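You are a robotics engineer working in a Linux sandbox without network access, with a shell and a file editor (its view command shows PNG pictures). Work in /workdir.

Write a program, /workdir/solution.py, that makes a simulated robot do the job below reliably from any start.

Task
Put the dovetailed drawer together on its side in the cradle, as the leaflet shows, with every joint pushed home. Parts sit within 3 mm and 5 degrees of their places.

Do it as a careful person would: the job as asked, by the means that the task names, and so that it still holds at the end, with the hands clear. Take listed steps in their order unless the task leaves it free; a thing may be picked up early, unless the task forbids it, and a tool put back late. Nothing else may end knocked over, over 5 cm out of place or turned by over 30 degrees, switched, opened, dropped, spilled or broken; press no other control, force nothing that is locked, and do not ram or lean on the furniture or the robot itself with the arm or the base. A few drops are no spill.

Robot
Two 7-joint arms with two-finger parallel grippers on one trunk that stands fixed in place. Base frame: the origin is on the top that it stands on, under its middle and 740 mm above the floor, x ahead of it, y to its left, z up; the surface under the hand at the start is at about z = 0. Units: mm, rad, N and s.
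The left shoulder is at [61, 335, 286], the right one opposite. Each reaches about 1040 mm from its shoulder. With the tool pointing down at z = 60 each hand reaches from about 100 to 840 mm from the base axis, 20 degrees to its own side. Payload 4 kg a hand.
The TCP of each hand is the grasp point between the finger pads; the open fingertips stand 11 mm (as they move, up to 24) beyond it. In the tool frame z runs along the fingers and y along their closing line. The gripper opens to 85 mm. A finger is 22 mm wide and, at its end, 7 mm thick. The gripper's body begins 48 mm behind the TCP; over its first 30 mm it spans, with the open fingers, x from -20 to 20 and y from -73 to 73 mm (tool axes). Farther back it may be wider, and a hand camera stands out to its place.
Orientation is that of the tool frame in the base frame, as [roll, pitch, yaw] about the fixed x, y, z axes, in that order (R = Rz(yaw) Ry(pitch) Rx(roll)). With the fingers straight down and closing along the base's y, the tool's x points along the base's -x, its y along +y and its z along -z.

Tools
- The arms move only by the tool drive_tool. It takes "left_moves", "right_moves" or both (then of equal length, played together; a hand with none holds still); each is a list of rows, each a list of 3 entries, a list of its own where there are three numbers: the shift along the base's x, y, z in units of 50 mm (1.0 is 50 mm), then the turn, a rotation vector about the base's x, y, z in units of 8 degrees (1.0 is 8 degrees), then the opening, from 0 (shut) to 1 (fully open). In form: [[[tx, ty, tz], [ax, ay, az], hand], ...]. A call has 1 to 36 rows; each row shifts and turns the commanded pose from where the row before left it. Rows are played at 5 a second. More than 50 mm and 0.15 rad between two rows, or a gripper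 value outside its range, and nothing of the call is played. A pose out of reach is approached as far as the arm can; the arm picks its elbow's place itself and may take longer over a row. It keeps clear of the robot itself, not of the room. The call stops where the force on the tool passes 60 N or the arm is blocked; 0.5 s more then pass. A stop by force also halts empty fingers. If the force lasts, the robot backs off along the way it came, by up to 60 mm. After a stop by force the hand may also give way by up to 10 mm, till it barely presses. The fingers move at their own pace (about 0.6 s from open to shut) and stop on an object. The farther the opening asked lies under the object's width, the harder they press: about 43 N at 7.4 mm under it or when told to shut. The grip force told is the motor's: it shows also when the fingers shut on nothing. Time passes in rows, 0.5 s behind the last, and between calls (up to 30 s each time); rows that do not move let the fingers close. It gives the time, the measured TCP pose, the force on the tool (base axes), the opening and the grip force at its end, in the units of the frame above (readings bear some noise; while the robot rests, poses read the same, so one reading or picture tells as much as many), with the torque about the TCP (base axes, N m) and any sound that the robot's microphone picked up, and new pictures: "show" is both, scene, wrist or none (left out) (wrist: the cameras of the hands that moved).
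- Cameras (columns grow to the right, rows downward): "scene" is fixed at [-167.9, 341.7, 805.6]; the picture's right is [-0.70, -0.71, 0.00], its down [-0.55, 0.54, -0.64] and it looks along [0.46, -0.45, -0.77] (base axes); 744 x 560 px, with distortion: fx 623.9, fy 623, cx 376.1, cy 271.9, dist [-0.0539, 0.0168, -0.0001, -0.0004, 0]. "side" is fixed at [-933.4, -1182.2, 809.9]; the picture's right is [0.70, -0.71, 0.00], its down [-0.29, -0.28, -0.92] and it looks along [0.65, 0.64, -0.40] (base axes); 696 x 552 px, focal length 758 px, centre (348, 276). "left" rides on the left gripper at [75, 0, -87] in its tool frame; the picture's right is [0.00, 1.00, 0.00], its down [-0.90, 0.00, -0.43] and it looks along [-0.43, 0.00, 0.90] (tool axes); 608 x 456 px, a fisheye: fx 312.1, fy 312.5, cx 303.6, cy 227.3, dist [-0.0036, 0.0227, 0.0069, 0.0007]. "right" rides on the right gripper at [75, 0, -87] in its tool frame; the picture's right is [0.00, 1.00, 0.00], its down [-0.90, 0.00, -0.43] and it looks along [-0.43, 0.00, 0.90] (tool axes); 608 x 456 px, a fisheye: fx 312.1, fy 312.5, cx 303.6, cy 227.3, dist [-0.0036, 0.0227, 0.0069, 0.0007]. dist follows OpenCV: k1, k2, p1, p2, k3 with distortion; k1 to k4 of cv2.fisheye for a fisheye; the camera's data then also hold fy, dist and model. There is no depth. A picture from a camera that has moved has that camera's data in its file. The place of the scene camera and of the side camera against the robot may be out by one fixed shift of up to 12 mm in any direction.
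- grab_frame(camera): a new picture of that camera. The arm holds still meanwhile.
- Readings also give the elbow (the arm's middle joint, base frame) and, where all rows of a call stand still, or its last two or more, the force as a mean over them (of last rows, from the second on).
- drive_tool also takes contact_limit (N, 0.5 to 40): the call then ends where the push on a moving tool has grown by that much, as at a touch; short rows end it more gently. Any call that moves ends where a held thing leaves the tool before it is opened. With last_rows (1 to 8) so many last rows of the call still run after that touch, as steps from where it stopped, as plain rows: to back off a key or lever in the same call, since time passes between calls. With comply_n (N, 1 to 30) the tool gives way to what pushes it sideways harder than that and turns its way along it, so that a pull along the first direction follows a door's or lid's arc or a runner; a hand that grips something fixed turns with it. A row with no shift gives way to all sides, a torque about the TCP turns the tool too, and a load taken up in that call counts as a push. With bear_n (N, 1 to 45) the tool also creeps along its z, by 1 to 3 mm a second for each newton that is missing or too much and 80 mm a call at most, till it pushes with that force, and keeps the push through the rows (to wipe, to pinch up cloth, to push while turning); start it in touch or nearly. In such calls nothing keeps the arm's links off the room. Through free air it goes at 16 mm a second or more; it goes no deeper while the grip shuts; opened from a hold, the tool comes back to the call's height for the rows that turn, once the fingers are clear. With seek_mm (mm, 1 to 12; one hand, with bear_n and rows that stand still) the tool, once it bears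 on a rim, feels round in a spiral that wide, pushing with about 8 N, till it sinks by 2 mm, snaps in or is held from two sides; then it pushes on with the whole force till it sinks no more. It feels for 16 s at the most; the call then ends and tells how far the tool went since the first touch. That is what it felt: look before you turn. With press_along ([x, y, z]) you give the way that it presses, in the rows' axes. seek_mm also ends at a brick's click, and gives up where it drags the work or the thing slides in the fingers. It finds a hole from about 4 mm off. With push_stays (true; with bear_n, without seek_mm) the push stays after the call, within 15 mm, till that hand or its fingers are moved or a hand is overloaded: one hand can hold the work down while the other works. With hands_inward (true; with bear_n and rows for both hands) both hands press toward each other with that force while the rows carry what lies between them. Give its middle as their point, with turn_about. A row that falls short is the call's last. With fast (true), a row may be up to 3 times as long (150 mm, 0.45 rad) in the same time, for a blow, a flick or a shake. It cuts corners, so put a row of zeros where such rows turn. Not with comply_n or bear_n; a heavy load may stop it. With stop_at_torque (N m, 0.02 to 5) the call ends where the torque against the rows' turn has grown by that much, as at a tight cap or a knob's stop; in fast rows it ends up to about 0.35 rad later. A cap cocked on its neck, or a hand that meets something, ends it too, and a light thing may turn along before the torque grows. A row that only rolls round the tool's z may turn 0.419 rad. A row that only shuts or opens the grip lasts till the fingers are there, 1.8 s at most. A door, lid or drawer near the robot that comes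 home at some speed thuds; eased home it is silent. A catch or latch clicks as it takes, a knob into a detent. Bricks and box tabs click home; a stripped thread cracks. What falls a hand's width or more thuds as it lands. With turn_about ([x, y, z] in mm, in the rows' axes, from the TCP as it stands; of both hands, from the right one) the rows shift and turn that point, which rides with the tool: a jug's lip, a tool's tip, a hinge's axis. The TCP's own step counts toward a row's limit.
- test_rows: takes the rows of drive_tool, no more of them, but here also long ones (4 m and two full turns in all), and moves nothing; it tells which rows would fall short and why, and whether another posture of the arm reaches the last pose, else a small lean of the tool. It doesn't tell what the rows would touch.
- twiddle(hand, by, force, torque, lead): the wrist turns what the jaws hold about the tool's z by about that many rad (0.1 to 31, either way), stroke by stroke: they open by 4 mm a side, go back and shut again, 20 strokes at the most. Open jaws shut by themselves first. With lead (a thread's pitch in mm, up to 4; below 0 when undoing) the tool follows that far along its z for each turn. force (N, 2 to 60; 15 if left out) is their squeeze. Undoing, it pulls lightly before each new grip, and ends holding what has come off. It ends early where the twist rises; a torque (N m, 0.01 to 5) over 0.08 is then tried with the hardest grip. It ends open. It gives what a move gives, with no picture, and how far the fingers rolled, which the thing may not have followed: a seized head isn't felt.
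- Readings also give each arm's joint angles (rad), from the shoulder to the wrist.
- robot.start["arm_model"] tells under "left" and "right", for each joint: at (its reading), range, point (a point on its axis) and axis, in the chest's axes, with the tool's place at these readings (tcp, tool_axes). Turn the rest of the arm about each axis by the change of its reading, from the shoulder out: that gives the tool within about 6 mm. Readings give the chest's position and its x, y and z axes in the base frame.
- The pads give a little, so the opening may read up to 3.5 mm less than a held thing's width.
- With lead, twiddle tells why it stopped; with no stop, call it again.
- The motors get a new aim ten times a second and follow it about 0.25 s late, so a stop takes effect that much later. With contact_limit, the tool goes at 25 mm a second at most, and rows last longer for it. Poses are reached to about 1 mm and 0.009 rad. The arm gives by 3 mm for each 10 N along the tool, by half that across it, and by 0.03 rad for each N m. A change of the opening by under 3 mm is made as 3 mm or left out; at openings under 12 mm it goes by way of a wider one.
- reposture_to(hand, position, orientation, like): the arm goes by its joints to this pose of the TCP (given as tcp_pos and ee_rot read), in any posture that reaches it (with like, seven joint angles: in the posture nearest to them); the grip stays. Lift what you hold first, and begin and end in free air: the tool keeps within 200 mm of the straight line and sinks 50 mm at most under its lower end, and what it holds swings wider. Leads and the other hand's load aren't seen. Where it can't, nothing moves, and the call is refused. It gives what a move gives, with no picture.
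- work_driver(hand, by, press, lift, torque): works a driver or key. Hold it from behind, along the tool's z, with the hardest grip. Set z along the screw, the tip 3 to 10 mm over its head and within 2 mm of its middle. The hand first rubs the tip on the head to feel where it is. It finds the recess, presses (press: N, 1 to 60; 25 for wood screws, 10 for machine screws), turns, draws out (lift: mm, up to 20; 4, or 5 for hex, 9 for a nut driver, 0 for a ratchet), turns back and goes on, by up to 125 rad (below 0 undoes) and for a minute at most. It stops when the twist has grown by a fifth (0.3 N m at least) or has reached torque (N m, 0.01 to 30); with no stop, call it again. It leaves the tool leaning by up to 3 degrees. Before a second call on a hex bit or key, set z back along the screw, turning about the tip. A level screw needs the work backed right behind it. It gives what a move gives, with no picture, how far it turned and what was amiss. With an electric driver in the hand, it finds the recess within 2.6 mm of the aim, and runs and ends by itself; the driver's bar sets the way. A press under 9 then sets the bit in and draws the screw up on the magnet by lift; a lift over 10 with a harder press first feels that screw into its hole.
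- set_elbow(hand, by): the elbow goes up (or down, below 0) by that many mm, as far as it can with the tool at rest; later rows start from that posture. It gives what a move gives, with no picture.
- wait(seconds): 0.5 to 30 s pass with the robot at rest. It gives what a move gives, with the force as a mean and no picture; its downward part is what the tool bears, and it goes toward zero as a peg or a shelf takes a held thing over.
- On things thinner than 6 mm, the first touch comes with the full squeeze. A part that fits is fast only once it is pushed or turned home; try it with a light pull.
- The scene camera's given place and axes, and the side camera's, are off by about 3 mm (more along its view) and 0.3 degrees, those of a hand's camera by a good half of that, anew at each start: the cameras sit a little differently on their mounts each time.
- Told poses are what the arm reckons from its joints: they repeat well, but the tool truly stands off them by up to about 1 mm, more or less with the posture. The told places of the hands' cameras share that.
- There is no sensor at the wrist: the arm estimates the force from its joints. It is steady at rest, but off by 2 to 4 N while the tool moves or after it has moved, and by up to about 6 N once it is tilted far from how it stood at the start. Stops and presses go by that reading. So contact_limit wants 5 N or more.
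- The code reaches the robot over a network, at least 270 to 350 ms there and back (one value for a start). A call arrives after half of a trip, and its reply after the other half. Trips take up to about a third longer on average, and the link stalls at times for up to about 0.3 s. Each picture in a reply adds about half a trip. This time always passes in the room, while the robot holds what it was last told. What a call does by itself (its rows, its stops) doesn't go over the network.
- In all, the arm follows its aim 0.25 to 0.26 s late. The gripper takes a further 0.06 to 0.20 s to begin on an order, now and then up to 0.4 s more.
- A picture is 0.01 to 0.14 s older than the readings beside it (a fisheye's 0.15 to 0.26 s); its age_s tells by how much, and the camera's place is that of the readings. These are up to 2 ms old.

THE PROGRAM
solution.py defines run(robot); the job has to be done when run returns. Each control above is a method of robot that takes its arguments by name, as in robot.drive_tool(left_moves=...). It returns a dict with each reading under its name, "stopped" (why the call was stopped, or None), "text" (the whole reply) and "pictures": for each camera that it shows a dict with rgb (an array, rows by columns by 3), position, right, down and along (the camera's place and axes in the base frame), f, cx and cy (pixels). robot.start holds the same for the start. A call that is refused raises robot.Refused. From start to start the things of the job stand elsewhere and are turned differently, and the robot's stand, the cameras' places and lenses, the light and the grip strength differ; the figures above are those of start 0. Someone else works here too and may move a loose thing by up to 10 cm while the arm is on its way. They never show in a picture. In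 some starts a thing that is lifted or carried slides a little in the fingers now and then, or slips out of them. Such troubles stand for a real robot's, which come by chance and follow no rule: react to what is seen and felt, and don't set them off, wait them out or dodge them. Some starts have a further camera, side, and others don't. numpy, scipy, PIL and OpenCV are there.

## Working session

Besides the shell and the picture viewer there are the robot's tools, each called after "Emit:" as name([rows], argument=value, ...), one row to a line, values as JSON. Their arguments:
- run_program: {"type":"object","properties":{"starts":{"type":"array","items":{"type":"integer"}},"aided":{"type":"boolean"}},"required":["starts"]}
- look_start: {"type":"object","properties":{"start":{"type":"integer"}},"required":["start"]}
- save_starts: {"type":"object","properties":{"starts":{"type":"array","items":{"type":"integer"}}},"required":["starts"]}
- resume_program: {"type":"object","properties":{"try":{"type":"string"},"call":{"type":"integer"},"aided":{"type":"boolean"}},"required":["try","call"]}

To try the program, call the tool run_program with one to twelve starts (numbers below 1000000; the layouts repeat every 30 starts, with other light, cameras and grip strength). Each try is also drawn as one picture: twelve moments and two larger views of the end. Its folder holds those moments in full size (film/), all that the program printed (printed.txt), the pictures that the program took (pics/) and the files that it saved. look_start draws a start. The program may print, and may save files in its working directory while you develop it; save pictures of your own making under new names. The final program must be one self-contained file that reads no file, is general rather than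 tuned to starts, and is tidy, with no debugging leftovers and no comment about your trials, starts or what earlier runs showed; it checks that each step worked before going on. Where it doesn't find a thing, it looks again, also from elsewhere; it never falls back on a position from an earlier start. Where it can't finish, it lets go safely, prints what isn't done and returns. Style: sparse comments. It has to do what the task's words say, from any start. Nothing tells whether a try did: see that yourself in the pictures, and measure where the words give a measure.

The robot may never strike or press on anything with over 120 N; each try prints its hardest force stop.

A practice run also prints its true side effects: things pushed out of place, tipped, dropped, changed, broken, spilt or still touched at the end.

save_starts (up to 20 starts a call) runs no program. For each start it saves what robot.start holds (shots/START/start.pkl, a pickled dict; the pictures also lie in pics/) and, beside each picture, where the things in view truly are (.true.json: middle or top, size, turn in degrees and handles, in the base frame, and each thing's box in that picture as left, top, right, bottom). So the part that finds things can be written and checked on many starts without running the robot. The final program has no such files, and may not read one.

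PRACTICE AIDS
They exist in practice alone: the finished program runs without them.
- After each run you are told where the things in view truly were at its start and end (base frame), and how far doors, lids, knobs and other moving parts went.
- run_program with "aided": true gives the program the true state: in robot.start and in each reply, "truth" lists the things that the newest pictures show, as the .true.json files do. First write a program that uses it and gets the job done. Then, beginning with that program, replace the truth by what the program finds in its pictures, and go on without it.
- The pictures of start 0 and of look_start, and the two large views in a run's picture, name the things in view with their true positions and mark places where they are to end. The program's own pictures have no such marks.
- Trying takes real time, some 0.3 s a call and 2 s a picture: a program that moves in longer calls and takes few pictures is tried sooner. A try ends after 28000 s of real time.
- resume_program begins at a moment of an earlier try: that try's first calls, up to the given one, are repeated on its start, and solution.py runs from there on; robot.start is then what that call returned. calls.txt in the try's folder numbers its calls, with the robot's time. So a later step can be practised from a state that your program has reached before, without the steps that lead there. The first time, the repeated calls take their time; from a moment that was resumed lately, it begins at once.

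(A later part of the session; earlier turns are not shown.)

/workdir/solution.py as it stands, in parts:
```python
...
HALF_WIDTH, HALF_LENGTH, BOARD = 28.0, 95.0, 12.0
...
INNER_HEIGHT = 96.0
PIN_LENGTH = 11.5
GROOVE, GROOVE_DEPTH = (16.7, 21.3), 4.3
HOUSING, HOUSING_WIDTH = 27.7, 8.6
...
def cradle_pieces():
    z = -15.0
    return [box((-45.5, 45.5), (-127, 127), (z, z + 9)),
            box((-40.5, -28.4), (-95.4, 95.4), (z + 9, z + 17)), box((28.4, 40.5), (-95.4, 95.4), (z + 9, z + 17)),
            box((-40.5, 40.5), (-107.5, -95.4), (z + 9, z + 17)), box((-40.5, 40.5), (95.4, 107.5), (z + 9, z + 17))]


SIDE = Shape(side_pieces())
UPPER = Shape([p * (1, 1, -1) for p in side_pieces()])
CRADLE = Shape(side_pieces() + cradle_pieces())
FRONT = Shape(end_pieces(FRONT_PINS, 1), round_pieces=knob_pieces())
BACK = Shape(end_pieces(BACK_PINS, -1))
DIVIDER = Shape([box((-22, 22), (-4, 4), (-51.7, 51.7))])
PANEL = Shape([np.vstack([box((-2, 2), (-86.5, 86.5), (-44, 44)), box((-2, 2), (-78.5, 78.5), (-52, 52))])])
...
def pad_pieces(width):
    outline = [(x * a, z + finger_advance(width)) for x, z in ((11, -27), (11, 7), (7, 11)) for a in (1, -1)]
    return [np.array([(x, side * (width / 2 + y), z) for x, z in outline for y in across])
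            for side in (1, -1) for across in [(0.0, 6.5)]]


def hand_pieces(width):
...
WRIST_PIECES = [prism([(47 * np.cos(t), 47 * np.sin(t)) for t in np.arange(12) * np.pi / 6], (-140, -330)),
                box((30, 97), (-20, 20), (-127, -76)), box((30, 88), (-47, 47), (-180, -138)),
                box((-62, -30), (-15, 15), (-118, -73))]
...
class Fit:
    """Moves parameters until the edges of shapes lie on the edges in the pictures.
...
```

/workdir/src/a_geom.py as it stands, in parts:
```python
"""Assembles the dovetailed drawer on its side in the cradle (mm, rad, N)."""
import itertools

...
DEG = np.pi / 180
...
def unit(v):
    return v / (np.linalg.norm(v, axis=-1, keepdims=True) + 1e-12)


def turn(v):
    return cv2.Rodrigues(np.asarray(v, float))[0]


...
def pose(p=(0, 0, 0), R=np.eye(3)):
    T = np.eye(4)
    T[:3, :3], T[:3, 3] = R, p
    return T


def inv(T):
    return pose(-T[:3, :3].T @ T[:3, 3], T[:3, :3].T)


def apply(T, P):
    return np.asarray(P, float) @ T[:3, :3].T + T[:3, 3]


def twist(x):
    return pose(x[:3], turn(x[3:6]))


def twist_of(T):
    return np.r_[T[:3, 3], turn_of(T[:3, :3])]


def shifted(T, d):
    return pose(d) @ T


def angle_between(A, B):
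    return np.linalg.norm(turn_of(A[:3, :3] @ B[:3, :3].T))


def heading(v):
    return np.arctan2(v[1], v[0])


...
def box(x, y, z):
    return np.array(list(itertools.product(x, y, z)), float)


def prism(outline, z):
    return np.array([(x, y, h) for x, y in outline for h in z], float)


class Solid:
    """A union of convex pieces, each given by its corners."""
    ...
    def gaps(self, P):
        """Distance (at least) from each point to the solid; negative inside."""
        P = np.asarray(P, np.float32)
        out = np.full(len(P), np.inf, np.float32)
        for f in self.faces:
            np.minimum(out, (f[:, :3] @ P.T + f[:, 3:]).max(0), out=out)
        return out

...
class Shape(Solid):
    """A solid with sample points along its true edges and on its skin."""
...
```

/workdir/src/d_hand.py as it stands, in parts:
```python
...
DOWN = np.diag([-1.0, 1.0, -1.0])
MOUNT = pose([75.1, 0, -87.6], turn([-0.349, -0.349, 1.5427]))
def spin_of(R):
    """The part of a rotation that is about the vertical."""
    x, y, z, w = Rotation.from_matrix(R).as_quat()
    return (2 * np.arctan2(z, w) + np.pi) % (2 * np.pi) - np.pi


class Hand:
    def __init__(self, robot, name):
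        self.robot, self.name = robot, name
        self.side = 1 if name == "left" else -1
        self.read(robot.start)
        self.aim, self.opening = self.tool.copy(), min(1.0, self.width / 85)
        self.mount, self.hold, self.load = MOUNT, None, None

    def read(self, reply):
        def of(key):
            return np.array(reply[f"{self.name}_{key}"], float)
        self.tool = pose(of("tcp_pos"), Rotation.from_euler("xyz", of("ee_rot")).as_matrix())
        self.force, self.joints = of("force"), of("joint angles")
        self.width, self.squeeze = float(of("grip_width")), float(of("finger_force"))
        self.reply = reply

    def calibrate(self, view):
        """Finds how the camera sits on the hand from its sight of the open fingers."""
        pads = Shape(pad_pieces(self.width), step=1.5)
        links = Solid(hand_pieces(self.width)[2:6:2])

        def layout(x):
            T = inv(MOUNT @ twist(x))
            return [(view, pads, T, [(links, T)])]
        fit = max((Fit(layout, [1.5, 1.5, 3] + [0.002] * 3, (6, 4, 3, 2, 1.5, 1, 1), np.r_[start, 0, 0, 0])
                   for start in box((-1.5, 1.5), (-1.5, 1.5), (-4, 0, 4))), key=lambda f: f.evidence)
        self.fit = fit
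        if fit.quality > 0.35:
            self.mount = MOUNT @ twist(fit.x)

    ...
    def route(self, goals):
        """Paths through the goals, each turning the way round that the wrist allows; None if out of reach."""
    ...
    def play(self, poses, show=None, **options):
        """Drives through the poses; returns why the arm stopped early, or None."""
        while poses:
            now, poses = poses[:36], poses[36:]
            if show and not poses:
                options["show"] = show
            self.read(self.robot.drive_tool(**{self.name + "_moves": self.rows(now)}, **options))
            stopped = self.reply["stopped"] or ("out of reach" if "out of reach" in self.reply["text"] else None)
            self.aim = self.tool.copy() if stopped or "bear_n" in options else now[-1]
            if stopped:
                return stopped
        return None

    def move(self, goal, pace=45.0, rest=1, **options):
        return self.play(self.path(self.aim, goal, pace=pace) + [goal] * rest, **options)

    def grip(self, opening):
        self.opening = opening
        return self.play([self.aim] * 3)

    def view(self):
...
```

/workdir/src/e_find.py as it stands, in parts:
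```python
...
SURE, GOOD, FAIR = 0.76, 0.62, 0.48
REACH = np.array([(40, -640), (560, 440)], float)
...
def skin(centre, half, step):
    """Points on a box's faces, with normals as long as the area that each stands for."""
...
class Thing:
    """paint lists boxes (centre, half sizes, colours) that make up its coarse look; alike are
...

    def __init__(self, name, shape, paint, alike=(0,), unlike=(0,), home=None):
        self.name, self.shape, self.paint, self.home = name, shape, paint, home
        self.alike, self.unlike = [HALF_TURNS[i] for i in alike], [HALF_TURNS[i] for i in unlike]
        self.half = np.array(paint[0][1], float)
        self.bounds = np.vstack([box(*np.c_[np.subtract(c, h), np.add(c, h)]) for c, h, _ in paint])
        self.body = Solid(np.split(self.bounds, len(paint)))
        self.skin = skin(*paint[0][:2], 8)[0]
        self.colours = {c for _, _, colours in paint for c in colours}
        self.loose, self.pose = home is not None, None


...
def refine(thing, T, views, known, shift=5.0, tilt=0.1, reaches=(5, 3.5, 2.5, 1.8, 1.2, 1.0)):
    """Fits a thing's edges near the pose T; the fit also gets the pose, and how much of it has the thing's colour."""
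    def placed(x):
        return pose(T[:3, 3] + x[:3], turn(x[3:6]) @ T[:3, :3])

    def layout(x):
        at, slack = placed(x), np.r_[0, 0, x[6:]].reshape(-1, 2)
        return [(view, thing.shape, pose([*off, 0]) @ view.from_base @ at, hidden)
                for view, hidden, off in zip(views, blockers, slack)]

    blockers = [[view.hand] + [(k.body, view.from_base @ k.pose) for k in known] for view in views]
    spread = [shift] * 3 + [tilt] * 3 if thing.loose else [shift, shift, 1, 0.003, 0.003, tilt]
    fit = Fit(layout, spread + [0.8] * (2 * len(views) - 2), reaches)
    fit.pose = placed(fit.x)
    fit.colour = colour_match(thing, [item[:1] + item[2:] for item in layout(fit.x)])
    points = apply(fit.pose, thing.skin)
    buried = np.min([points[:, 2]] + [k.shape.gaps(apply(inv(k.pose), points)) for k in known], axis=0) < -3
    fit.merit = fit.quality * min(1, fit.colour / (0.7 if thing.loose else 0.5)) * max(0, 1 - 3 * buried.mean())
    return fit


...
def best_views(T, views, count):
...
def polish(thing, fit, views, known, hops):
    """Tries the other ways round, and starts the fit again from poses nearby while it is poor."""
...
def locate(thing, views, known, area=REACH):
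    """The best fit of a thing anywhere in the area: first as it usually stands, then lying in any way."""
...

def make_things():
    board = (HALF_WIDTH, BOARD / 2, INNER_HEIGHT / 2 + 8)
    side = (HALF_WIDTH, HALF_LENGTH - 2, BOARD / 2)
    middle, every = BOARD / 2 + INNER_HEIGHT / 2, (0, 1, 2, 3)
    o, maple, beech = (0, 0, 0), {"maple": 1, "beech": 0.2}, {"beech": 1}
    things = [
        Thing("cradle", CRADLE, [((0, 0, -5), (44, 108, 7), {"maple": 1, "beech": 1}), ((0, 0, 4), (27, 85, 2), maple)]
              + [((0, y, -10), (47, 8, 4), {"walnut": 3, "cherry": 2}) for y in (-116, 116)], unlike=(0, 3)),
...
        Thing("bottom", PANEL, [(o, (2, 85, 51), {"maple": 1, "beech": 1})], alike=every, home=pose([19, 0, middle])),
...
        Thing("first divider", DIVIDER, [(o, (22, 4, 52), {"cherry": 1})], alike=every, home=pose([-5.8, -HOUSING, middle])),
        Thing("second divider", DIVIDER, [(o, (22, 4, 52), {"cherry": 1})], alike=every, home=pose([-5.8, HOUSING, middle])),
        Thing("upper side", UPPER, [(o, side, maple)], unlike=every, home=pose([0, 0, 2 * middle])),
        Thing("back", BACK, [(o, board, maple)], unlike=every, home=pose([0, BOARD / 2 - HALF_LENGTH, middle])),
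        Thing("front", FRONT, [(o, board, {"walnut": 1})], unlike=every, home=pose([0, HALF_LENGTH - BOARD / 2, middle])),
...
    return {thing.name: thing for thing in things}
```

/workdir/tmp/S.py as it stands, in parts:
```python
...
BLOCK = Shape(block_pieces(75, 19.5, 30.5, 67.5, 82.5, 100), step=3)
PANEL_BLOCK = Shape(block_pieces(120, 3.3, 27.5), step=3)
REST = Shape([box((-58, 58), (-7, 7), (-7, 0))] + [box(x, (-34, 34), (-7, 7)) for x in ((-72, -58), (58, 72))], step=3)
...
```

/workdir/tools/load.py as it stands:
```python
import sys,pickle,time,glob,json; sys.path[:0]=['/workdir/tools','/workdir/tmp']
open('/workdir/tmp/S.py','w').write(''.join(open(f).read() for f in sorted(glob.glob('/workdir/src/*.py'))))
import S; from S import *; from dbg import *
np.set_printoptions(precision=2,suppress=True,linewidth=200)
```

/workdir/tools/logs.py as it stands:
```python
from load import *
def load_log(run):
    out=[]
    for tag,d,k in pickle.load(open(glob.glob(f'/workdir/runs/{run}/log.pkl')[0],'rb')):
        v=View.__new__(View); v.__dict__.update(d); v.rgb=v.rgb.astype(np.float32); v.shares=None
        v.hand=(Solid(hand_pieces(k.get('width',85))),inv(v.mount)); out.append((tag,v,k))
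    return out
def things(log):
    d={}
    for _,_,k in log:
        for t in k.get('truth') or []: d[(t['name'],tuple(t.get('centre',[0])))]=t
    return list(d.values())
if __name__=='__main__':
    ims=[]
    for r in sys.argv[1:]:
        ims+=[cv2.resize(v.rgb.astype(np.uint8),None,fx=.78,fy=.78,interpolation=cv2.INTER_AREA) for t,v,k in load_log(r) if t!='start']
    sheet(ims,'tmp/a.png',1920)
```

View /workdir/shots/22/pics/000_side.png

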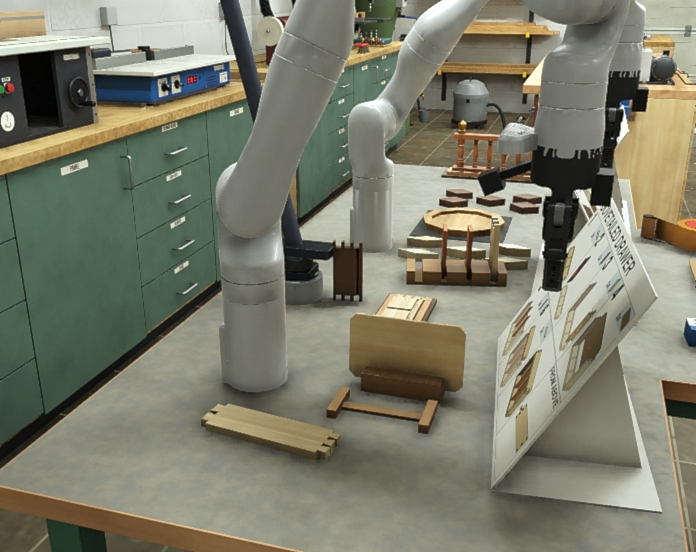

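```bash
cd /workdir; python - <<'E'
s=open('src/e_find.py').read()
s=s.replace("axis=0) < -3\n","axis=0) < -1.5\n").replace("1 - 3 * buried.mean()","1 - 1.5 * buried.mean()")
s=s.replace("self.skin = skin(*paint[0][:2], 8)[0]","self.core = skin(paint[0][0], np.maximum(0.1, self.half - 4), 8)[0]").replace("thing.skin","thing.core")
s=s.replace("def __init__(self, name, shape, paint, alike=(0,), unlike=(0,), home=None):\n        self.name, self.shape, self.paint, self.home = name, shape, paint, home",
 "def __init__(self, name, shape, paint, alike=(0,), unlike=(0,), home=None, entry=0):\n        self.name, self.shape, self.paint, self.home, self.entry = name, shape, paint, home, entry")
s=s.replace("self.loose, self.pose = home is not None, None","self.loose, self.pose, self.fitted = home is not None, None, False")
a=s.index("def make_things")
s=s[:a]+'''def make_things():
    """Everything to be found, large things first; homes are in the lower side's frame."""
    board = (HALF_WIDTH, BOARD / 2, INNER_HEIGHT / 2 + 8)
    middle, end, every, o = BOARD / 2 + INNER_HEIGHT / 2, HALF_LENGTH - BOARD / 2 + 0.5, (0, 1, 2, 3), (0, 0, 0)
    maple, beech, pale = {"maple": 1, "beech": 0.2}, {"beech": 1}, {"maple": 1, "beech": 1}
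    plate = [((0, y, -10), (47, 8, 4), {"walnut": 3, "cherry": 2}) for y in (-116, 116)]
    things = [
        Thing("cradle", CRADLE, [((0, 0, -5), (44, 108, 7), pale), ((0, 0, 4), (27, 85, 2), maple)] + plate, unlike=(0, 3)),
        Thing("slotted block", BLOCK, [(o, (100, 37.5, 15), beech)]),
        Thing("bottom", PANEL, [(o, (2, 85, 51), pale)], alike=every, home=pose([19, 0, middle - 0.3]), entry=112),
        Thing("panel block", PANEL_BLOCK, [(o, (27.5, 60, 15), beech)]),
        *[Thing(name + " divider", DIVIDER, [(o, (22, 4, 52), {"cherry": 1})], alike=every,
                home=pose([-6.2, y, middle - 0.6]), entry=GROOVE_DEPTH) for name, y in (("first", HOUSING), ("second", -HOUSING))],
        Thing("upper side", UPPER, [(o, (HALF_WIDTH, HALF_LENGTH - 2, BOARD / 2), maple)], unlike=every,
              home=pose([0, 0, 2 * middle]), entry=PIN_LENGTH),
        Thing("back", BACK, [(o, board, maple)], unlike=every, home=pose([0, -end, middle]), entry=PIN_LENGTH),
        Thing("front", FRONT, [(o, board, {"walnut": 1})], unlike=every, home=pose([0, end, middle]), entry=PIN_LENGTH),
        Thing("board rest", REST, [((0, 0, -3.5), (58, 7, 3.5), beech)] + [((x, 0, 0), (7, 34, 7), beech) for x in (-65, 65)])]
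    return {thing.name: thing for thing in things}
'''
open('src/e_find.py','w').write(s)
s=open('src/d_hand.py').read()
s=s.replace("        self.fit = fit\n","")
s=s.replace('''        self.mount, self.hold, self.load = MOUNT, None, None
''','''        self.shoulder = np.array([61, self.side * 335, 286.0])
        self.mount, self.load, self.hold, self.span = MOUNT, None, None, 0
''')
s=s.replace('''            self.aim = self.tool.copy() if stopped or "bear_n" in options else now[-1]
            if stopped:
''','''            self.aim = self.tool.copy() if stopped else now[-1]
            if self.load and self.width < self.span - 3.6:
                name, self.load = self.load.name, None
                raise Setback(f"the {name} slipped out of the fingers")
            if stopped:
''')
s=s.replace('''    def grip(self, opening):
        self.opening = opening
        return self.play([self.aim] * 3)
''','''    def grip(self, width):
        self.opening = min(1.0, width / 85)
        return self.play([self.aim] * 4)
''')
s=s.replace("class Hand:","class Setback(Exception):\n    pass\n\n\nclass Hand:")
open('src/d_hand.py','w').write(s)
E
cat > src/f_plan.py <<'E'


# ---------------------------------------------------------------- choosing grasps

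def column(x, y, radius, top):
    return prism([(x + radius * np.cos(t), y + radius * np.sin(t)) for t in np.arange(10) * np.pi / 5], (0, top))


STAND = Shape([box((-60, 72), (-45, 45), (0, 105)), column(0, 0, 26, 450),
               column(61, 335, 55, 340), column(61, -335, 55, 340)], step=8)
CLEAR_HEIGHT, TALL = 160, 280


@functools.lru_cache(maxsize=None)
def hand_solid(width):
    return Solid(hand_pieces(width) + WRIST_PIECES)


class Grasp:
    """A way to hold a part: hold is its pose in the tool's frame, span its thickness between the pads."""

    def __init__(self, hold, span, cost):
        self.hold, self.span, self.cost = hold, span, cost
        self.opening = int(min(85, span + 22))


def grasps(part, T):
    """The ways to hold a part that lies at T, with the tool coming from above."""
    R, corners = T[:3, :3], apply(T, part.shape.corners if part.shape is not FRONT else BACK.corners)
    thin, wide, long = R.T[np.argsort(part.half)]
    frames = [(thin, long, 0), (thin, wide, 0), (wide, long, 0)]
    if abs(long[2]) < 0.6 and min(abs(thin[2]), abs(wide[2])) > 0.2:
        frames.append((unit(np.cross(long, Z)), long, 3))
    for closing, along, skew in frames + [(wide, thin, 0)]:
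        down = np.cross(closing, along)
        down *= -np.sign(down[2])
        span, length, depth = (np.ptp(corners @ axis) for axis in (closing, along, down))
        if span > 70 or down[2] > -0.5:
            continue
        across = (corners @ closing).max() - span / 2 - T[:3, 3] @ closing
        top = (corners @ down).min() - T[:3, 3] @ down
        pad = pad_pieces(span)[0] * (1, 0, 1)
        room = max(0, length / 2 - 14)
        for tilt, side, s in itertools.product(np.arange(-60, 61, 15) * DEG, (1, -1), np.linspace(-room, room, 7 if room > 20 else 1)):
            z = turn(tilt * closing) @ down
            axes = np.array([np.cross(side * closing, z), side * closing, z]).T
            if z[2] > -0.45 or skew and abs(tilt) > 0.3:
                continue
            tip = (pad @ axes.T @ down).max()
            bite = depth - 2 if skew else min(33, depth - 1.5)
            tool = pose(T[:3, 3] + across * closing + (s if room > 20 else 0) * along + (top + bite - tip) * down, axes)
            yield Grasp(inv(tool) @ T, span, skew + 0.5 * (span > 20))


class Planner:
    """Rates tool poses by how well they keep off the things around."""

    def __init__(self, things):
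        self.solids = [(STAND, np.eye(4))] + [(t.shape, t.pose) for t in things]
        self.points = np.vstack([apply(T, shape.points[::2]) for shape, T in self.solids])
        self.outline = ConvexHull(self.points[:, :2]).equations

    def cost(self, tool, width):
        """Infinite where the hand would touch something on its last way in."""
        if tool[2, 2] > -0.45:
            return np.inf
        hand = hand_solid(width)
        corners = apply(tool, hand.corners)
        if corners[:, 2].min() < 0.8:
            return np.inf
        P = apply(inv(tool), self.points)
        P = P[(np.abs(P[:, :2]) < 110).all(1) & (P[:, 2] < 45)]
        gap = min(hand.gaps(np.vstack([P, P + 25 * Z])).min(initial=30), *[
            shape.gaps(apply(inv(T), corners)).min() for shape, T in self.solids if len(shape.pieces) < 8])
        # what stands outside the things that were found is unknown, and may be tall
        outside = (corners[corners[:, 2] < TALL, :2] @ self.outline[:, :2].T + self.outline[:, 2]).max(initial=0)
        lean = np.arccos(-tool[2, 2])
        return np.inf if gap < 1.5 else 4 / gap + max(0, outside - 15) / 25 + 2 * lean ** 2 + 0.3 * (1 + tool[0, 0])


def fits_in_hand(part, grasp):
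    hand = Solid(hand_solid(int(grasp.span) + 8).pieces[2:])
    return hand.gaps(apply(grasp.hold, part.shape.points[::3])).min() > 1.5


def within_reach(hand, tool):
    return 248 < np.linalg.norm(apply(tool, -310 * Z) - hand.shoulder) < 720
E
sed -i 's/^import itertools/import functools\nimport itertools/' src/a_geom.py
cat > src/g_job.py <<'E'


# ---------------------------------------------------------------- the job

ORDER = ("front", "back", "bottom", "first divider", "second divider", "upper side")
RAILS = Solid(cradle_pieces())
LOOKOUTS = {"right": [(410, -360), (410, -110), (230, -130), (230, -430)],
            "left": [(410, 300), (410, 80), (230, 60), (230, 250)]}
PARKING = {"left": pose([300, 450, 360], DOWN), "right": pose([300, -520, 360], DOWN)}


class Job:
    def __init__(self, robot):
        self.hands = [Hand(robot, "right"), Hand(robot, "left")]
        self.things = make_things()
        self.cradle, self.parts = self.things["cradle"], [self.things[name] for name in ORDER]
        self.views = []

    def known(self, *but):
        return [t for t in self.things.values() if t.pose is not None and t not in but]

    # ---- getting about

    def height(self, hand, tool, load=None):
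        """The tool's height at which the hand and its load pass over everything."""
        points = hand_solid(85).corners
        for part, hold in [load or (hand.load, hand.hold)]:
            points = np.vstack([points, apply(hold, part.shape.corners)]) if part else points
        return max(tool[2, 3], CLEAR_HEIGHT - (points @ tool[2, :3]).min())

    def legs(self, hand, start, goal, load=None):
        z = max(self.height(hand, start, load), self.height(hand, goal, load))
        return [pose([*T[:2, 3], z], T[:3, :3]) for T in (start, goal)] + [goal]

    def travel(self, hand, goal, show=None):
        """Up, across and down to the goal, with the other hand out of the way; False if out of reach."""
        for other in self.hands:
            if other is not hand and goal is not PARKING[hand.name]:
                self.park(other)
        paths = hand.route(self.legs(hand, hand.aim, goal))
        if paths is None:
            return False
        stopped = hand.play(sum(paths, []) + [goal] * 2, show)
        if stopped:
            raise Setback(f"the {hand.name} hand was stopped on its way: {stopped}")
        return True

    def park(self, hand):
        if np.linalg.norm(hand.aim[:3, 3] - PARKING[hand.name][:3, 3]) > 20:
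            self.travel(hand, PARKING[hand.name])

    def look_from(self, hand, spot):
        for yaw in (0, -0.4, 0.4, -0.8, 0.8):
            if self.travel(hand, pose(spot, turn(yaw * Z) @ DOWN), "wrist"):
                return [hand.view()]
        return []

    # ---- finding

    def survey(self, offset=0):
        self.views = [view for hand in self.hands for x, y in LOOKOUTS[hand.name]
                      for view in self.look_from(hand, [x - abs(offset), y + offset, 330])]
        for thing in self.known():
            if not self.follow(thing, best_views(thing.pose, self.views, 4)):
                thing.pose = None
        for thing in self.things.values():
            if thing.pose is None:
                self.accept(thing, locate(thing, self.views, self.known()))
            if thing is self.cradle and thing.pose is not None:
                self.review(best_views(thing.pose, self.views, 4), self.parts)

    def accept(self, thing, fit):
        if fit is None or fit.merit < (FAIR if thing.loose or thing is self.cradle else 0.3):
            return False
        thing.pose = fit.pose
        return True

    def follow(self, thing, views, hops=4):
        """Updates a thing's pose if these views show it near where it was."""
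        known = self.known(thing)
        return self.accept(thing, polish(thing, refine(thing, thing.pose, views, known, 4, 0.05), views, known, hops))

    def inspect(self, centre):
        hand = min(self.hands, key=lambda h: np.linalg.norm(h.shoulder - centre))
        return [view for dx, dy in ((-20, -70), (-20, 70), (40, 0))
                for view in self.look_from(hand, [np.clip(centre[0] + dx, 160, 430), centre[1] + dy, 270])]

    def find(self, part):
        """Looks for a part where it was, then round there, then everywhere."""
        if part.pose is not None:
            centre = part.pose[:3, 3]
            views = self.inspect(centre)
            area = np.clip([centre[:2] - 150, centre[:2] + 150], *REACH)
            if views and self.accept(part, locate(part, views, self.known(part), area)):
                return
        for offset in (0, 45):
            part.pose = None
            self.survey(offset)
            if part.pose is not None:
                return
        raise Setback(f"the {part.name} is nowhere to be seen")

    def review(self, views, parts):
        """Checks which of these parts sit in their places."""
        for part in parts:
            home = self.cradle.pose @ part.home
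            fit = refine(part, home, views, self.known(part), 2, 0.02)
            off = twist_of(inv(home) @ fit.pose)
            part.fitted = fit.merit > FAIR and np.linalg.norm(off[:3]) < 2.6 and np.linalg.norm(off[3:]) < 4 * DEG
            note("review", part.name, fit=fit, off=off, ok=part.fitted)
            if fit.merit > FAIR:
                part.pose = fit.pose

    # ---- picking

    def options(self, part, T, goals, planner):
        """Grasps that suit both the part at T and one of the goals, best first."""
        found = []
        for grasp in grasps(part, T):
            ends = [(planner.cost(goal @ inv(grasp.hold), int(grasp.span) + 10), goal) for goal in goals]
            ends = [end for end in ends if end[0] < np.inf]
            start = planner.cost(T @ inv(grasp.hold), grasp.opening) if ends else np.inf
            if start < np.inf and fits_in_hand(part, grasp):
                for cost, goal in ends:
                    lever = np.linalg.norm((goal @ inv(grasp.hold))[:2, 3] - goal[:2, 3])
                    found.append((grasp.cost + start + 1.5 * cost + lever / 25, grasp, goal))
        return sorted(found, key=lambda option: option[0])

    def reachable(self, part, options, tries=10):
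        rated = [(cost + np.linalg.norm(hand.shoulder - part.pose[:3, 3]) / 400, hand, grasp, goal)
                 for cost, grasp, goal in options for hand in self.hands
                 if all(within_reach(hand, T @ inv(grasp.hold)) for T in (part.pose, goal))]
        for cost, hand, grasp, goal in sorted(rated, key=lambda option: option[0])[:tries]:
            start, end = part.pose @ inv(grasp.hold), goal @ inv(grasp.hold)
            way = self.legs(hand, hand.aim, start @ pose(-70 * Z)) + [start] + self.legs(hand, start, end, (part, grasp.hold))
            if hand.route(way):
                note("plan", part.name, hand=hand.name, cost=cost, span=grasp.span, start=twist_of(start @ pose(R=DOWN)), end=twist_of(end @ pose(R=DOWN)))
                return hand, grasp, goal
        return None

    def plan(self, part):
        planner = Planner(self.known(part))
        homes = [self.cradle.pose @ part.home @ flip for flip in part.alike]
        choice = self.reachable(part, self.options(part, part.pose, homes, planner))
        if choice:
            return (*choice, True)
        raise Setback(f"there is no way to take hold of the {part.name}")

    def pick(self, hand, part, grasp):
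        """Returns False if the part isn't where it was seen."""
        hand.opening, views = grasp.opening / 85, []
        for back in (100, 50):
            before, goal = part.pose, part.pose @ inv(grasp.hold) @ pose(-back * Z)
            if views:
                hand.move(goal, rest=2, show="wrist")
            elif not self.travel(hand, goal, "wrist"):
                return False
            views.append(hand.view())
            if not self.follow(part, views):
                return False
            part.pose = min((part.pose @ flip for flip in part.alike), key=lambda T: angle_between(T, before))
            note("approach", part.name, off=twist_of(inv(before) @ part.pose))
            if angle_between(part.pose, before) > 0.25 or np.linalg.norm((part.pose - before)[:3, 3]) > 15:
                return False
        goal = part.pose @ inv(grasp.hold)
        goal[2, 3] += max(0, 1.5 - apply(goal, hand_solid(int(grasp.span)).corners)[:, 2].min())
        hand.move(goal @ pose(-45 * Z), rest=0)
        if hand.move(goal, pace=6, contact_limit=8) and np.linalg.norm((hand.tool - goal)[:3, 3]) > 3:
            hand.move(goal @ pose(-60 * Z))
            raise Setback(f"the fingers met something on their way to the {part.name}")
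        hand.grip(0)
        note("grip", part.name, width=hand.width, squeeze=hand.squeeze, force=hand.force)
        if not grasp.span - 3.6 < hand.width < grasp.span + 5:
            hand.grip(grasp.opening)
            hand.move(goal @ pose(-60 * Z))
            raise Setback(f"the fingers missed the {part.name}")
        hand.load, hand.span, hand.hold = part, grasp.span, inv(hand.tool) @ part.pose
        hand.hold[:3, :3], hand.hold[1, 3] = grasp.hold[:3, :3], grasp.hold[1, 3]
        hand.move(shifted(hand.aim, 30 * Z), pace=10, rest=0)
        return True

    # ---- fitting

    def sight(self, hand):
        """Measures the held part, the lower side and the fitted parts in one picture."""
        view, part = hand.view(), hand.load
        fitted = [p for p in self.parts if p.fitted]
        places = [inv(self.cradle.pose) @ p.pose for p in fitted]

        def poses(x):
            frame = self.cradle.pose @ twist(x[6:12])
            return [hand.tool @ twist(x[:6]) @ hand.hold, frame] + [
                frame @ T @ twist(x[12 + 6 * i:18 + 6 * i]) for i, T in enumerate(places)]

        def layout(x):
            placed = [(shape, view.from_base @ T) for shape, T in zip([part.shape, SIDE] + [p.shape for p in fitted], poses(x))]
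            return [(view, shape, T, [view.hand, (RAILS, placed[1][1])] + placed[:i] + placed[i + 1:])
                    for i, (shape, T) in enumerate(placed)]

        spread = [2, 0.3, 2, 0.004, 0.03, 0.004] + [1.5, 1.5, 1, 0.003, 0.003, 0.005] + [0.5, 0.8, 0.3, 0.01, 0.005, 0.01] * len(fitted)
        fit = Fit(layout, spread, (5, 3.5, 2.5, 1.8, 1.2, 1, 1))
        held, self.cradle.pose, *rest = poses(fit.x)
        hand.hold = inv(hand.tool) @ held
        for p, T in zip(fitted, rest):
            p.pose = T
        note("sight", part.name, fit=fit, layout=layout, q=[h.mean() if len(h) else 0 for h in fit.hits], n=[len(h) for h in fit.hits],
             dh=fit.x[:6], frame=twist_of(self.cradle.pose), rest=[twist_of(inv(self.cradle.pose @ p.home) @ p.pose) for p in fitted])

    def seat(self, part, flip):
        """Where the part has to go; the bottom and the upper side follow the front and the back."""
        frame, T = self.cradle.pose, part.home
        if part.half[1] > 50:
            level = (0, 0, INNER_HEIGHT / 2)
            a, b = (apply(inv(frame) @ end.pose, level) - apply(end.home, level) for end in self.parts[:2])
            T = pose((a + b) / 2 * (1, 1, 0), turn((b - a)[0] / (2 * HALF_LENGTH - BOARD) * Z)) @ T
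        return pose(frame[:3, 3], turn(spin_of(frame[:3, :3]) * Z)) @ T @ flip

    def insert(self, hand, part, goal):
        flip = min(part.alike, key=lambda f: angle_between(self.cradle.pose @ part.home @ f, goal))

        def over(height, offset=(0, 0)):
            return self.seat(part, flip) @ inv(flip) @ pose([*offset, height]) @ flip @ inv(hand.hold)

        def error():
            return twist_of(flip @ inv(self.seat(part, flip)) @ hand.tool @ hand.hold @ inv(flip))

        if not self.travel(hand, over(part.entry + 45), "wrist"):
            raise Setback("the cradle is out of reach")
        self.sight(hand)
        for offset in [(0, 0), (0, 0), (0.6, 0), (-0.6, 0), (0, 0.6), (0, -0.6), (1.2, 0), (-1.2, 0)]:
            hand.move(over(part.entry + 5, offset), pace=8, rest=2, show="wrist", contact_limit=10)
            self.sight(hand)
            hand.move(over(part.entry + 3, offset), rest=2)
            note("hover", part.name, offset=offset, error=error())
            stop = hand.move(over(-5, offset), pace=2, contact_limit=10)
            note("down", part.name, error=error(), force=hand.force, stop=bool(stop))
            if error()[2] < 2:
                break
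        else:
            raise Setback(f"the {part.name} doesn't go in")
        hand.move(shifted(hand.aim, -7 * Z), pace=2, contact_limit=18)
        note("press", part.name, error=error(), force=hand.force)
        part.pose = hand.tool @ hand.hold @ inv(flip)
        self.release(hand)
        self.review([hand.view()], [p for p in self.parts if p.fitted or p is part])

    def release(self, hand):
        hand.load = None
        hand.grip(hand.span + 12)
        hand.move(hand.aim @ pose(-70 * Z), pace=20, rest=2, show="wrist")

    def run(self):
        for hand in self.hands:
            hand.calibrate(hand.view())
            hand.move(pose([*hand.aim[:2, 3], max(340, hand.aim[2, 3])], hand.aim[:3, :3]))
        self.survey()
        for _ in range(10):
            part = next((p for p in self.parts if not p.fitted), None)
            if part is None:
                break
            try:
                if part.pose is None:
                    self.find(part)
                hand, grasp, goal, direct = self.plan(part)
                if not self.pick(hand, part, grasp):
                    self.find(part)
                    continue
                self.insert(hand, part, goal)
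            except Setback as why:
                print(why)
                break
        for hand in self.hands:
            self.park(hand)


def run(robot):
    Job(robot).run()
E
cat > tools/x_debug.py <<'E'

import pickle, time, traceback
np.set_printoptions(precision=2,suppress=True,linewidth=250)
LOG=[]; CALLS=[0]; OUT=open('notes.txt','w'); T0=time.time()
def fmt(v):
    if isinstance(v,Fit): return 'q%.2f'%v.quality+(' c%.2f m%.2f'%(v.colour,v.merit) if hasattr(v,'merit') else '')+' n%d'%v.count
    if isinstance(v,np.ndarray) and v.shape==(6,): return '[%.2f %.2f %.2f | %.0f %.0f %.0f]'%tuple(v*[1,1,1,1e3,1e3,1e3])
    if isinstance(v,(list,tuple)): return '('+' '.join(map(fmt,v))+')'
    if isinstance(v,(float,np.floating)): return '%.2f'%v
    return str(v)
def note(tag,name='',**k):
    lay=k.pop('layout',None)
    OUT.write('#%d v%d %s %s '%(CALLS[0],len(LOG)-1,tag,name)+' '.join(f'{a}={fmt(b)}' for a,b in k.items())+'\n'); OUT.flush()
    if lay is not None:
        names={id(v):n for n,v in globals().items() if isinstance(v,Shape)}
        pl=lay(k['fit'].x)
        LOG[-1][2].setdefault('overlay',[]).extend((names[id(sh)],T,m[0],h) for (v,sh,T,_),m,h in zip(pl,k['fit'].matches,k['fit'].hits))
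_view=Hand.view
def view(self):
    v=_view(self); d=dict(v.__dict__); d['rgb']=v.rgb.astype(np.uint8); d['hand']=None
    job=JOB[0]
    LOG.append(('view',d,dict(hand=self.name,width=self.width,truth=self.reply.get('truth'),load=self.load and self.load.name,hold=self.hold,call=CALLS[0],
        things={n:(t.pose,t.fitted) for n,t in job.things.items()})))
    return v
Hand.view=view
_accept=Job.accept
def accept(self,thing,fit):
    ok=_accept(self,thing,fit)
    note('accept',thing.name,ok=ok,**({} if fit is None else dict(fit=fit,pose=twist_of(fit.pose))))
    return ok
Job.accept=accept
_play=Hand.play
def play(self,*a,**k):
    try: r=_play(self,*a,**k)
    except Setback as e:
        note('SETBACK',str(e),text=self.reply['text'][-300:],w=self.width); raise
    if r and 'changed by as much' not in r: note('STOP',r,f=self.force)
    extra=[l for l in self.reply['text'].split('\n') if any(w in l for w in ('thud','click','sound','slid','slip','heard'))]
    if extra: note('TEXT',str(extra))
    return r
Hand.play=play
class Counting:
    def __init__(s,r): s.r=r; s.start=r.start; s.Refused=r.Refused
    def __getattr__(s,n):
        f=getattr(s.r,n)
        def g(**k):
            CALLS[0]+=1; return f(**k)
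        return g
JOB=[None]
def run(robot):
    try:
        JOB[0]=Job(Counting(robot)); JOB[0].run()
        print('fitted',[int(p.fitted) for p in JOB[0].parts],'calls',CALLS[0],'views',len(LOG))
    except Exception: print(traceback.format_exc()[-700:])
    finally: pickle.dump(LOG,open('log.pkl','wb'))
E
cat > tools/b.sh <<'E'
cd /workdir; cat src/*.py tools/x_debug.py > solution.py; python -m pyflakes solution.py 2>/dev/null; python -c "import ast;ast.parse(open('/workdir/solution.py').read())"
E
cat >> tools/load.py <<'E'
S.note=lambda *a,**k:None
E
cat > tools/t11.py <<'E'
from logs import *
class Rb:
    start=pickle.load(open('shots/0/start.pkl','rb'))
for r in sorted(glob.glob('runs/'+sys.argv[1])):
    log=load_log(r.split('/')[-1]); job=Job(Rb); views=[v for t,v,k in log if t=='survey']
    fn=r+'/poses.pkl'
    try:
        for n,p in pickle.load(open(fn,'rb')).items(): job.things[n].pose=p
    except FileNotFoundError:
        for t in job.things.values(): job.accept(t,locate(t,views,job.known()))
        pickle.dump({n:t.pose for n,t in job.things.items()},open(fn,'wb'))
    print(r)
    for part in job.parts:
        t0=time.time(); pl=Planner(job.known(part)); homes=[job.cradle.pose@part.home@f for f in part.alike]
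        o=job.options(part,part.pose,homes,pl)
        o=[(c,g,goal,[h.name[0] for h in job.hands if all(within_reach(h,T@inv(g.hold)) for T in (part.pose,goal))]) for c,g,goal in o]
        o=[x for x in o if x[3]]
        print('  %-14s'%part.name,len(o),'%.1fs'%(time.time()-t0),*['c%.1f span %.0f lean %.0f/%.0f cam %.0f/%.0f off %.0f %s'%(c,g.span,np.arccos(-(part.pose@inv(g.hold))[2,2])/DEG,np.arccos(-(goal@inv(g.hold))[2,2])/DEG,heading((part.pose@inv(g.hold))[:3,0])/DEG,heading((goal@inv(g.hold))[:3,0])/DEG,g.hold[0,3],h) for c,g,goal,h in o[:1]])
        part.pose=homes[0]
E
export OMP_NUM_THREADS=1 OPENBLAS_NUM_THREADS=1; python tools/t11.py '01[01]_*'
```

```text
runs/010_start0
  front          23 0.1s c7.1 span 56 lean 15/15 cam -131/90 off 12 ['r', 'l']
  back           22 0.1s c1.7 span 56 lean 15/15 cam -177/90 off 12 ['r', 'l']
  bottom         76 0.2s c0.8 span 4 lean 3/0 cam -160/90 off -0 ['l']
  first divider  12 0.1s c1.3 span 8 lean 0/0 cam 93/-180 off 0 ['r', 'l']
  second divider 16 0.1s c1.1 span 8 lean 0/0 cam 95/-180 off 0 ['r']
  upper side     25 0.2s c9.1 span 56 lean 30/30 cam 102/-90 off -8 ['r']
runs/010_start1
  front          24 0.1s c0.3 span 12 lean 0/0 cam 165/-180 off 0 ['r', 'l']
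  back           26 0.1s c1.8 span 12 lean 0/0 cam -96/-180 off 0 ['r', 'l']
  bottom         92 0.2s c0.9 span 4 lean 3/0 cam -165/90 off -0 ['r', 'l']
  first divider  15 0.1s c1.3 span 8 lean 1/0 cam -96/-180 off 0 ['r', 'l']
  second divider 20 0.1s c1.1 span 8 lean 0/0 cam -97/-180 off 0 ['r', 'l']
  upper side     55 0.2s c2.4 span 56 lean 8/0 cam 67/90 off -0 ['l']
runs/011_start33
  front          27 0.1s c0.5 span 12 lean 0/0 cam 109/-180 off 0 ['r', 'l']
  back           20 0.1s c1.5 span 12 lean 0/0 cam -105/-180 off 0 ['r', 'l']
  bottom         86 0.2s c1.0 span 4 lean 2/0 cam -173/90 off 0 ['r', 'l']
  first divider  16 0.1s c1.3 span 8 lean 1/0 cam -105/-180 off 0 ['r', 'l']
  second divider 19 0.1s c1.0 span 8 lean 0/0 cam -105/-180 off -0 ['r', 'l']
  upper side     65 0.2s c3.7 span 56 lean 4/0 cam -146/-90 off 0 ['r']
runs/011_start38
  front          25 0.1s c7.7 span 56 lean 0/1 cam 112/-90 off -0 ['r', 'l']
  back           22 0.1s c1.8 span 56 lean 15/14 cam -157/90 off 12 ['r']
  bottom         92 0.2s c0.9 span 4 lean 3/1 cam 155/90 off 0 ['r', 'l']
  first divider  13 0.1s c1.2 span 8 lean 0/1 cam 113/-180 off -0 ['r']
  second divider 11 0.1s c1.0 span 8 lean 3/1 cam 112/-180 off -0 ['r']
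  upper side     41 0.2s c5.8 span 56 lean 15/14 cam 179/-90 off -4 ['r']
runs/011_start40
  front          26 0.1s c1.9 span 12 lean 0/0 cam 102/-180 off 0 ['r', 'l']
  back           21 0.1s c1.7 span 56 lean 15/15 cam -170/90 off 12 ['r', 'l']
  bottom         96 0.2s c0.8 span 4 lean 3/0 cam -159/90 off 0 ['r', 'l']
  first divider  16 0.1s c1.3 span 8 lean 1/0 cam 99/-180 off 0 ['r', 'l']
  second divider 13 0.1s c1.0 span 8 lean 0/0 cam 99/-180 off 0 ['r', 'l']
  upper side     39 0.2s c8.2 span 56 lean 15/15 cam 141/-90 off -30 ['r']
runs/011_start43
  front          0 0.0s
  back           22 0.1s c1.7 span 56 lean 15/15 cam -155/90 off 12 ['r', 'l']
  bottom         94 0.2s c1.5 span 4 lean 5/0 cam 174/90 off 0 ['r', 'l']
  first divider  16 0.1s c1.2 span 8 lean 0/0 cam 115/-180 off 0 ['r', 'l']
  second divider 15 0.1s c1.0 span 8 lean 0/0 cam 115/-180 off 0 ['r', 'l']
  upper side     89 0.2s c5.6 span 56 lean 13/15 cam 98/90 off 4 ['r']
runs/011_start45
  front          0 0.1s
  back           22 0.1s c0.9 span 12 lean 0/0 cam -119/-180 off 0 ['r', 'l']
  bottom         86 0.2s c1.4 span 4 lean 4/0 cam -174/90 off 0 ['r', 'l']
  first divider  16 0.1s c1.3 span 8 lean 0/0 cam -120/-180 off 0 ['r', 'l']
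  second divider 20 0.1s c0.9 span 8 lean 1/0 cam -121/-180 off 0 ['r', 'l']
  upper side     86 0.2s c6.9 span 56 lean 23/15 cam -118/-90 off -4 ['r']
runs/011_start50
  front          22 0.1s c2.5 span 12 lean 15/15 cam 177/-180 off 13 ['r', 'l']
  back           24 0.1s c1.7 span 12 lean 0/0 cam -76/-180 off 0 ['r', 'l']
  bottom         96 0.2s c0.8 span 4 lean 3/0 cam 176/90 off -0 ['r', 'l']
  first divider  10 0.1s c1.4 span 8 lean 0/0 cam -76/-180 off 0 ['r']
  second divider 14 0.1s c1.0 span 8 lean 1/0 cam 104/-180 off -0 ['r']
  upper side     67 0.2s c3.8 span 56 lean 0/0 cam -116/-90 off 0 ['r', 'l']
runs/011_start52
  front          5 0.0s c2.0 span 12 lean 0/0 cam 8/-0 off -0 ['r', 'l']
  back           22 0.1s c1.7 span 56 lean 15/15 cam -168/90 off 12 ['r', 'l']
  bottom         82 0.2s c0.8 span 4 lean 8/0 cam 179/-90 off -0 ['r', 'l']
  first divider  12 0.1s c1.4 span 8 lean 1/0 cam -77/180 off 0 ['r', 'l']
  second divider 16 0.1s c1.0 span 8 lean 0/0 cam 103/180 off 0 ['r', 'l']
  upper side     27 0.2s c8.3 span 56 lean 30/30 cam 172/-90 off -8 ['r']
runs/011_start54
  front          0 0.0s
  back           22 0.1s c1.5 span 12 lean 0/0 cam -95/180 off 0 ['r', 'l']
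  bottom         96 0.2s c0.8 span 4 lean 3/0 cam -161/-90 off 0 ['r', 'l']
  first divider  16 0.1s c1.3 span 8 lean 0/0 cam -95/180 off 0 ['r', 'l']
  second divider 19 0.1s c1.1 span 8 lean 1/0 cam -95/180 off 0 ['r', 'l']
  upper side     96 0.2s c5.9 span 56 lean 12/0 cam 47/-90 off 0 ['r']
runs/011_start56
  front          25 0.1s c4.8 span 56 lean 15/15 cam -171/90 off 12 ['r', 'l']
  back           24 0.1s c1.7 span 56 lean 15/15 cam -163/90 off 12 ['r', 'l']
  bottom         96 0.2s c0.8 span 4 lean 4/0 cam -176/-90 off -0 ['r', 'l']
  first divider  14 0.1s c1.4 span 8 lean 0/0 cam -73/180 off 0 ['r', 'l']
  second divider 15 0.1s c1.0 span 8 lean 0/0 cam 107/180 off 0 ['r', 'l']
  upper side     62 0.2s c6.2 span 56 lean 27/15 cam 179/-90 off 4 ['r']
runs/011_start58
  front          24 0.1s c0.4 span 12 lean 0/0 cam -131/180 off 0 ['r', 'l']
  back           24 0.1s c1.9 span 12 lean 1/0 cam -79/180 off -0 ['r', 'l']
  bottom         96 0.2s c0.8 span 4 lean 3/0 cam 169/-90 off 0 ['r', 'l']
  first divider  12 0.1s c1.4 span 8 lean 2/0 cam 100/180 off 0 ['r', 'l']
  second divider 20 0.1s c1.1 span 8 lean 1/0 cam -79/180 off 0 ['r', 'l']
  upper side     54 0.2s c6.3 span 56 lean 25/15 cam 56/-90 off 4 ['r']
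```

```bash
cd /workdir; python - <<'E'
s=open('src/f_plan.py').read()
s=s.replace("self.outline = ConvexHull(self.points[:, :2]).equations","outline = ConvexHull(self.points[:, :2]).equations\n        self.far_side = outline[outline[:, 0] > 0.5]")
s=s.replace("""        # what stands outside the things that were found is unknown, and may be tall
        outside = (corners[corners[:, 2] < TALL, :2] @ self.outline[:, :2].T + self.outline[:, 2]).max(initial=0)""","""        # what stands beyond the things that were found is unknown, and may be tall
        outside = (corners[corners[:, 2] < TALL, :2] @ self.far_side[:, :2].T + self.far_side[:, 2]).max(initial=0)""")
s=s.replace("max(0, outside - 15) / 25","max(0, outside - 50) / 20").replace("skew + 0.5 * (span > 20)","skew + 3 * (span > 20)")
s=s.replace("        self.points = np.vstack([apply(T, shape.points[::2]) for shape, T in self.solids])\n        outline = ConvexHull(self.points[:, :2]).equations",
"        self.points = np.vstack([apply(T, shape.points[::2]) for shape, T in self.solids])\n        outline = ConvexHull(np.vstack([self.points[:, :2], apply(part.pose, part.bounds)[:, :2]])).equations")
s=s.replace("def __init__(self, things):","def __init__(self, part, things):")
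open('src/f_plan.py','w').write(s)
E
sed -i 's/Planner(self.known(part))/Planner(part, self.known(part))/' src/g_job.py; sed -i 's/Planner(job.known(part))/Planner(part,job.known(part))/' tools/t11.py
cat > tools/t12.py <<'E'
from logs import *
class Rb:
    start=pickle.load(open('shots/0/start.pkl','rb'))
job=Job(Rb)
for n,p in pickle.load(open('runs/'+sys.argv[1]+'/poses.pkl','rb')).items(): job.things[n].pose=p
part=job.parts[0]; pl=Planner(part,job.known(part)); goal=job.cradle.pose@part.home
print(part.pose)
for g in grasps(part,part.pose):
    a=part.pose@inv(g.hold); b=goal@inv(g.hold)
    if b[2,2]<-0.45 and abs(inv(g.hold)[2,3])>20: print(round(g.span),inv(g.hold)[:3,3].round(),'lean %.0f %.0f'%(np.arccos(-a[2,2])/DEG,np.arccos(-b[2,2])/DEG),'camz %.1f'%a[2,0],'%.1f %.1f'%(pl.cost(a,g.opening),pl.cost(b,int(g.span)+10)),fits_in_hand(part,g))
E
python tools/t12.py 011_start54;python tools/t12.py 011_start43
```

```text
[[ -0.01  -0.75  -0.67 217.9 ]
 [  0.    -0.67   0.75 166.15]
 [ -1.     0.     0.01  28.51]
 [  0.     0.     0.     1.  ]]
12 [-19.   0. -45.] lean 30 60 camz 0.5 1.5 inf True
12 [-19.  -0. -30.] lean 30 60 camz 0.5 inf inf True
12 [-19.   0.  30.] lean 30 60 camz 0.5 inf inf True
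12 [-19.   0.  45.] lean 30 60 camz 0.5 inf inf True
12 [-19.   0. -45.] lean 30 60 camz -0.5 1.1 inf True
12 [-19.  -0. -30.] lean 30 60 camz -0.5 inf inf True
12 [-19.   0.  30.] lean 30 60 camz -0.5 inf inf True
12 [-19.   0.  45.] lean 30 60 camz -0.5 inf inf True
12 [-16.   0. -45.] lean 45 45 camz 0.7 inf inf False
12 [-16.   0. -30.] lean 45 45 camz 0.7 inf inf False
12 [-16.   0.  30.] lean 45 45 camz 0.7 inf 1.6 False
12 [-16.  -0.  45.] lean 45 45 camz 0.7 inf 1.6 True
12 [-16.   0. -45.] lean 45 45 camz -0.7 inf inf False
12 [-16.   0. -30.] lean 45 45 camz -0.7 inf inf False
12 [-16.   0.  30.] lean 45 45 camz -0.7 inf 2.0 False
12 [-16.  -0.  45.] lean 45 45 camz -0.7 inf 2.0 True
12 [-14.   0. -45.] lean 60 30 camz 0.9 inf inf False
12 [-14.  -0. -30.] lean 60 30 camz 0.9 inf inf False
12 [-14.   0.  30.] lean 60 30 camz 0.9 inf 0.7 False
12 [-14.   0.  45.] lean 60 30 camz 0.9 inf 0.7 True
12 [-14.   0. -45.] lean 60 30 camz -0.9 inf inf False
12 [-14.  -0. -30.] lean 60 30 camz -0.9 inf inf False
12 [-14.   0.  30.] lean 60 30 camz -0.9 inf 1.2 False
12 [-14.   0.  45.] lean 60 30 camz -0.9 inf 1.2 True
[[  0.23  -0.21   0.95 475.44]
 [ -0.73   0.61   0.31 -73.51]
 [ -0.65  -0.76  -0.01  21.4 ]
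 [  0.     0.     0.     1.  ]]
12 [-19.  -0. -45.] lean 56 60 camz 0.3 7.3 inf True
12 [-19.  -0. -30.] lean 56 60 camz 0.3 8.0 inf True
12 [-19.  -0.  30.] lean 56 60 camz 0.3 inf inf True
12 [-19.  -0.  45.] lean 56 60 camz 0.3 inf inf True
12 [-19.  -0. -45.] lean 56 60 camz -0.3 7.6 inf True
12 [-19.  -0. -30.] lean 56 60 camz -0.3 8.3 inf True
12 [-19.  -0.  30.] lean 56 60 camz -0.3 inf inf True
12 [-19.  -0.  45.] lean 56 60 camz -0.3 inf inf True
12 [-16.   0. -45.] lean 63 45 camz 0.5 inf inf False
12 [-16.   0. -30.] lean 63 45 camz 0.5 inf inf False
12 [-16.  -0.  30.] lean 63 45 camz 0.5 inf inf False
12 [-16.  -0.  45.] lean 63 45 camz 0.5 inf inf True
12 [-16.   0. -45.] lean 63 45 camz -0.5 inf inf False
12 [-16.   0. -30.] lean 63 45 camz -0.5 inf inf False
12 [-16.  -0.  30.] lean 63 45 camz -0.5 inf inf False
12 [-16.  -0.  45.] lean 63 45 camz -0.5 inf inf True
56 [ -0. -14. -45.] lean 58 45 camz -0.5 inf inf True
56 [ -0. -14. -30.] lean 58 45 camz -0.5 inf 2.4 True
56 [  0. -14.  30.] lean 58 45 camz -0.5 inf 1.7 True
56 [  0. -14.  45.] lean 58 45 camz -0.5 inf 1.7 True
56 [ -0. -14. -45.] lean 58 45 camz 0.5 inf inf True
56 [ -0. -14. -30.] lean 58 45 camz 0.5 inf 3.0 True
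56 [  0. -14.  30.] lean 58 45 camz 0.5 inf 1.7 True
56 [  0. -14.  45.] lean 58 45 camz 0.5 inf 1.7 True
56 [ -0. -16. -45.] lean 49 60 camz -0.4 inf inf True
56 [ -0. -16. -30.] lean 49 60 camz -0.4 inf 4.9 True
56 [ -0. -16.  30.] lean 49 60 camz -0.4 inf 2.6 True
56 [  0. -16.  45.] lean 49 60 camz -0.4 inf 2.6 True
56 [ -0. -16. -45.] lean 49 60 camz 0.4 inf inf True
56 [ -0. -16. -30.] lean 49 60 camz 0.4 inf inf True
56 [ -0. -16.  30.] lean 49 60 camz 0.4 inf 2.8 True
56 [  0. -16.  45.] lean 49 60 camz 0.4 inf 2.7 True
```

```bash
cd /workdir; sed -i 's/return np.inf if gap < 1.5 else/return np.inf if gap < 1.5 or outside > 85 else/' src/f_plan.py; bash tools/b.sh
```

```text
(no output)
```

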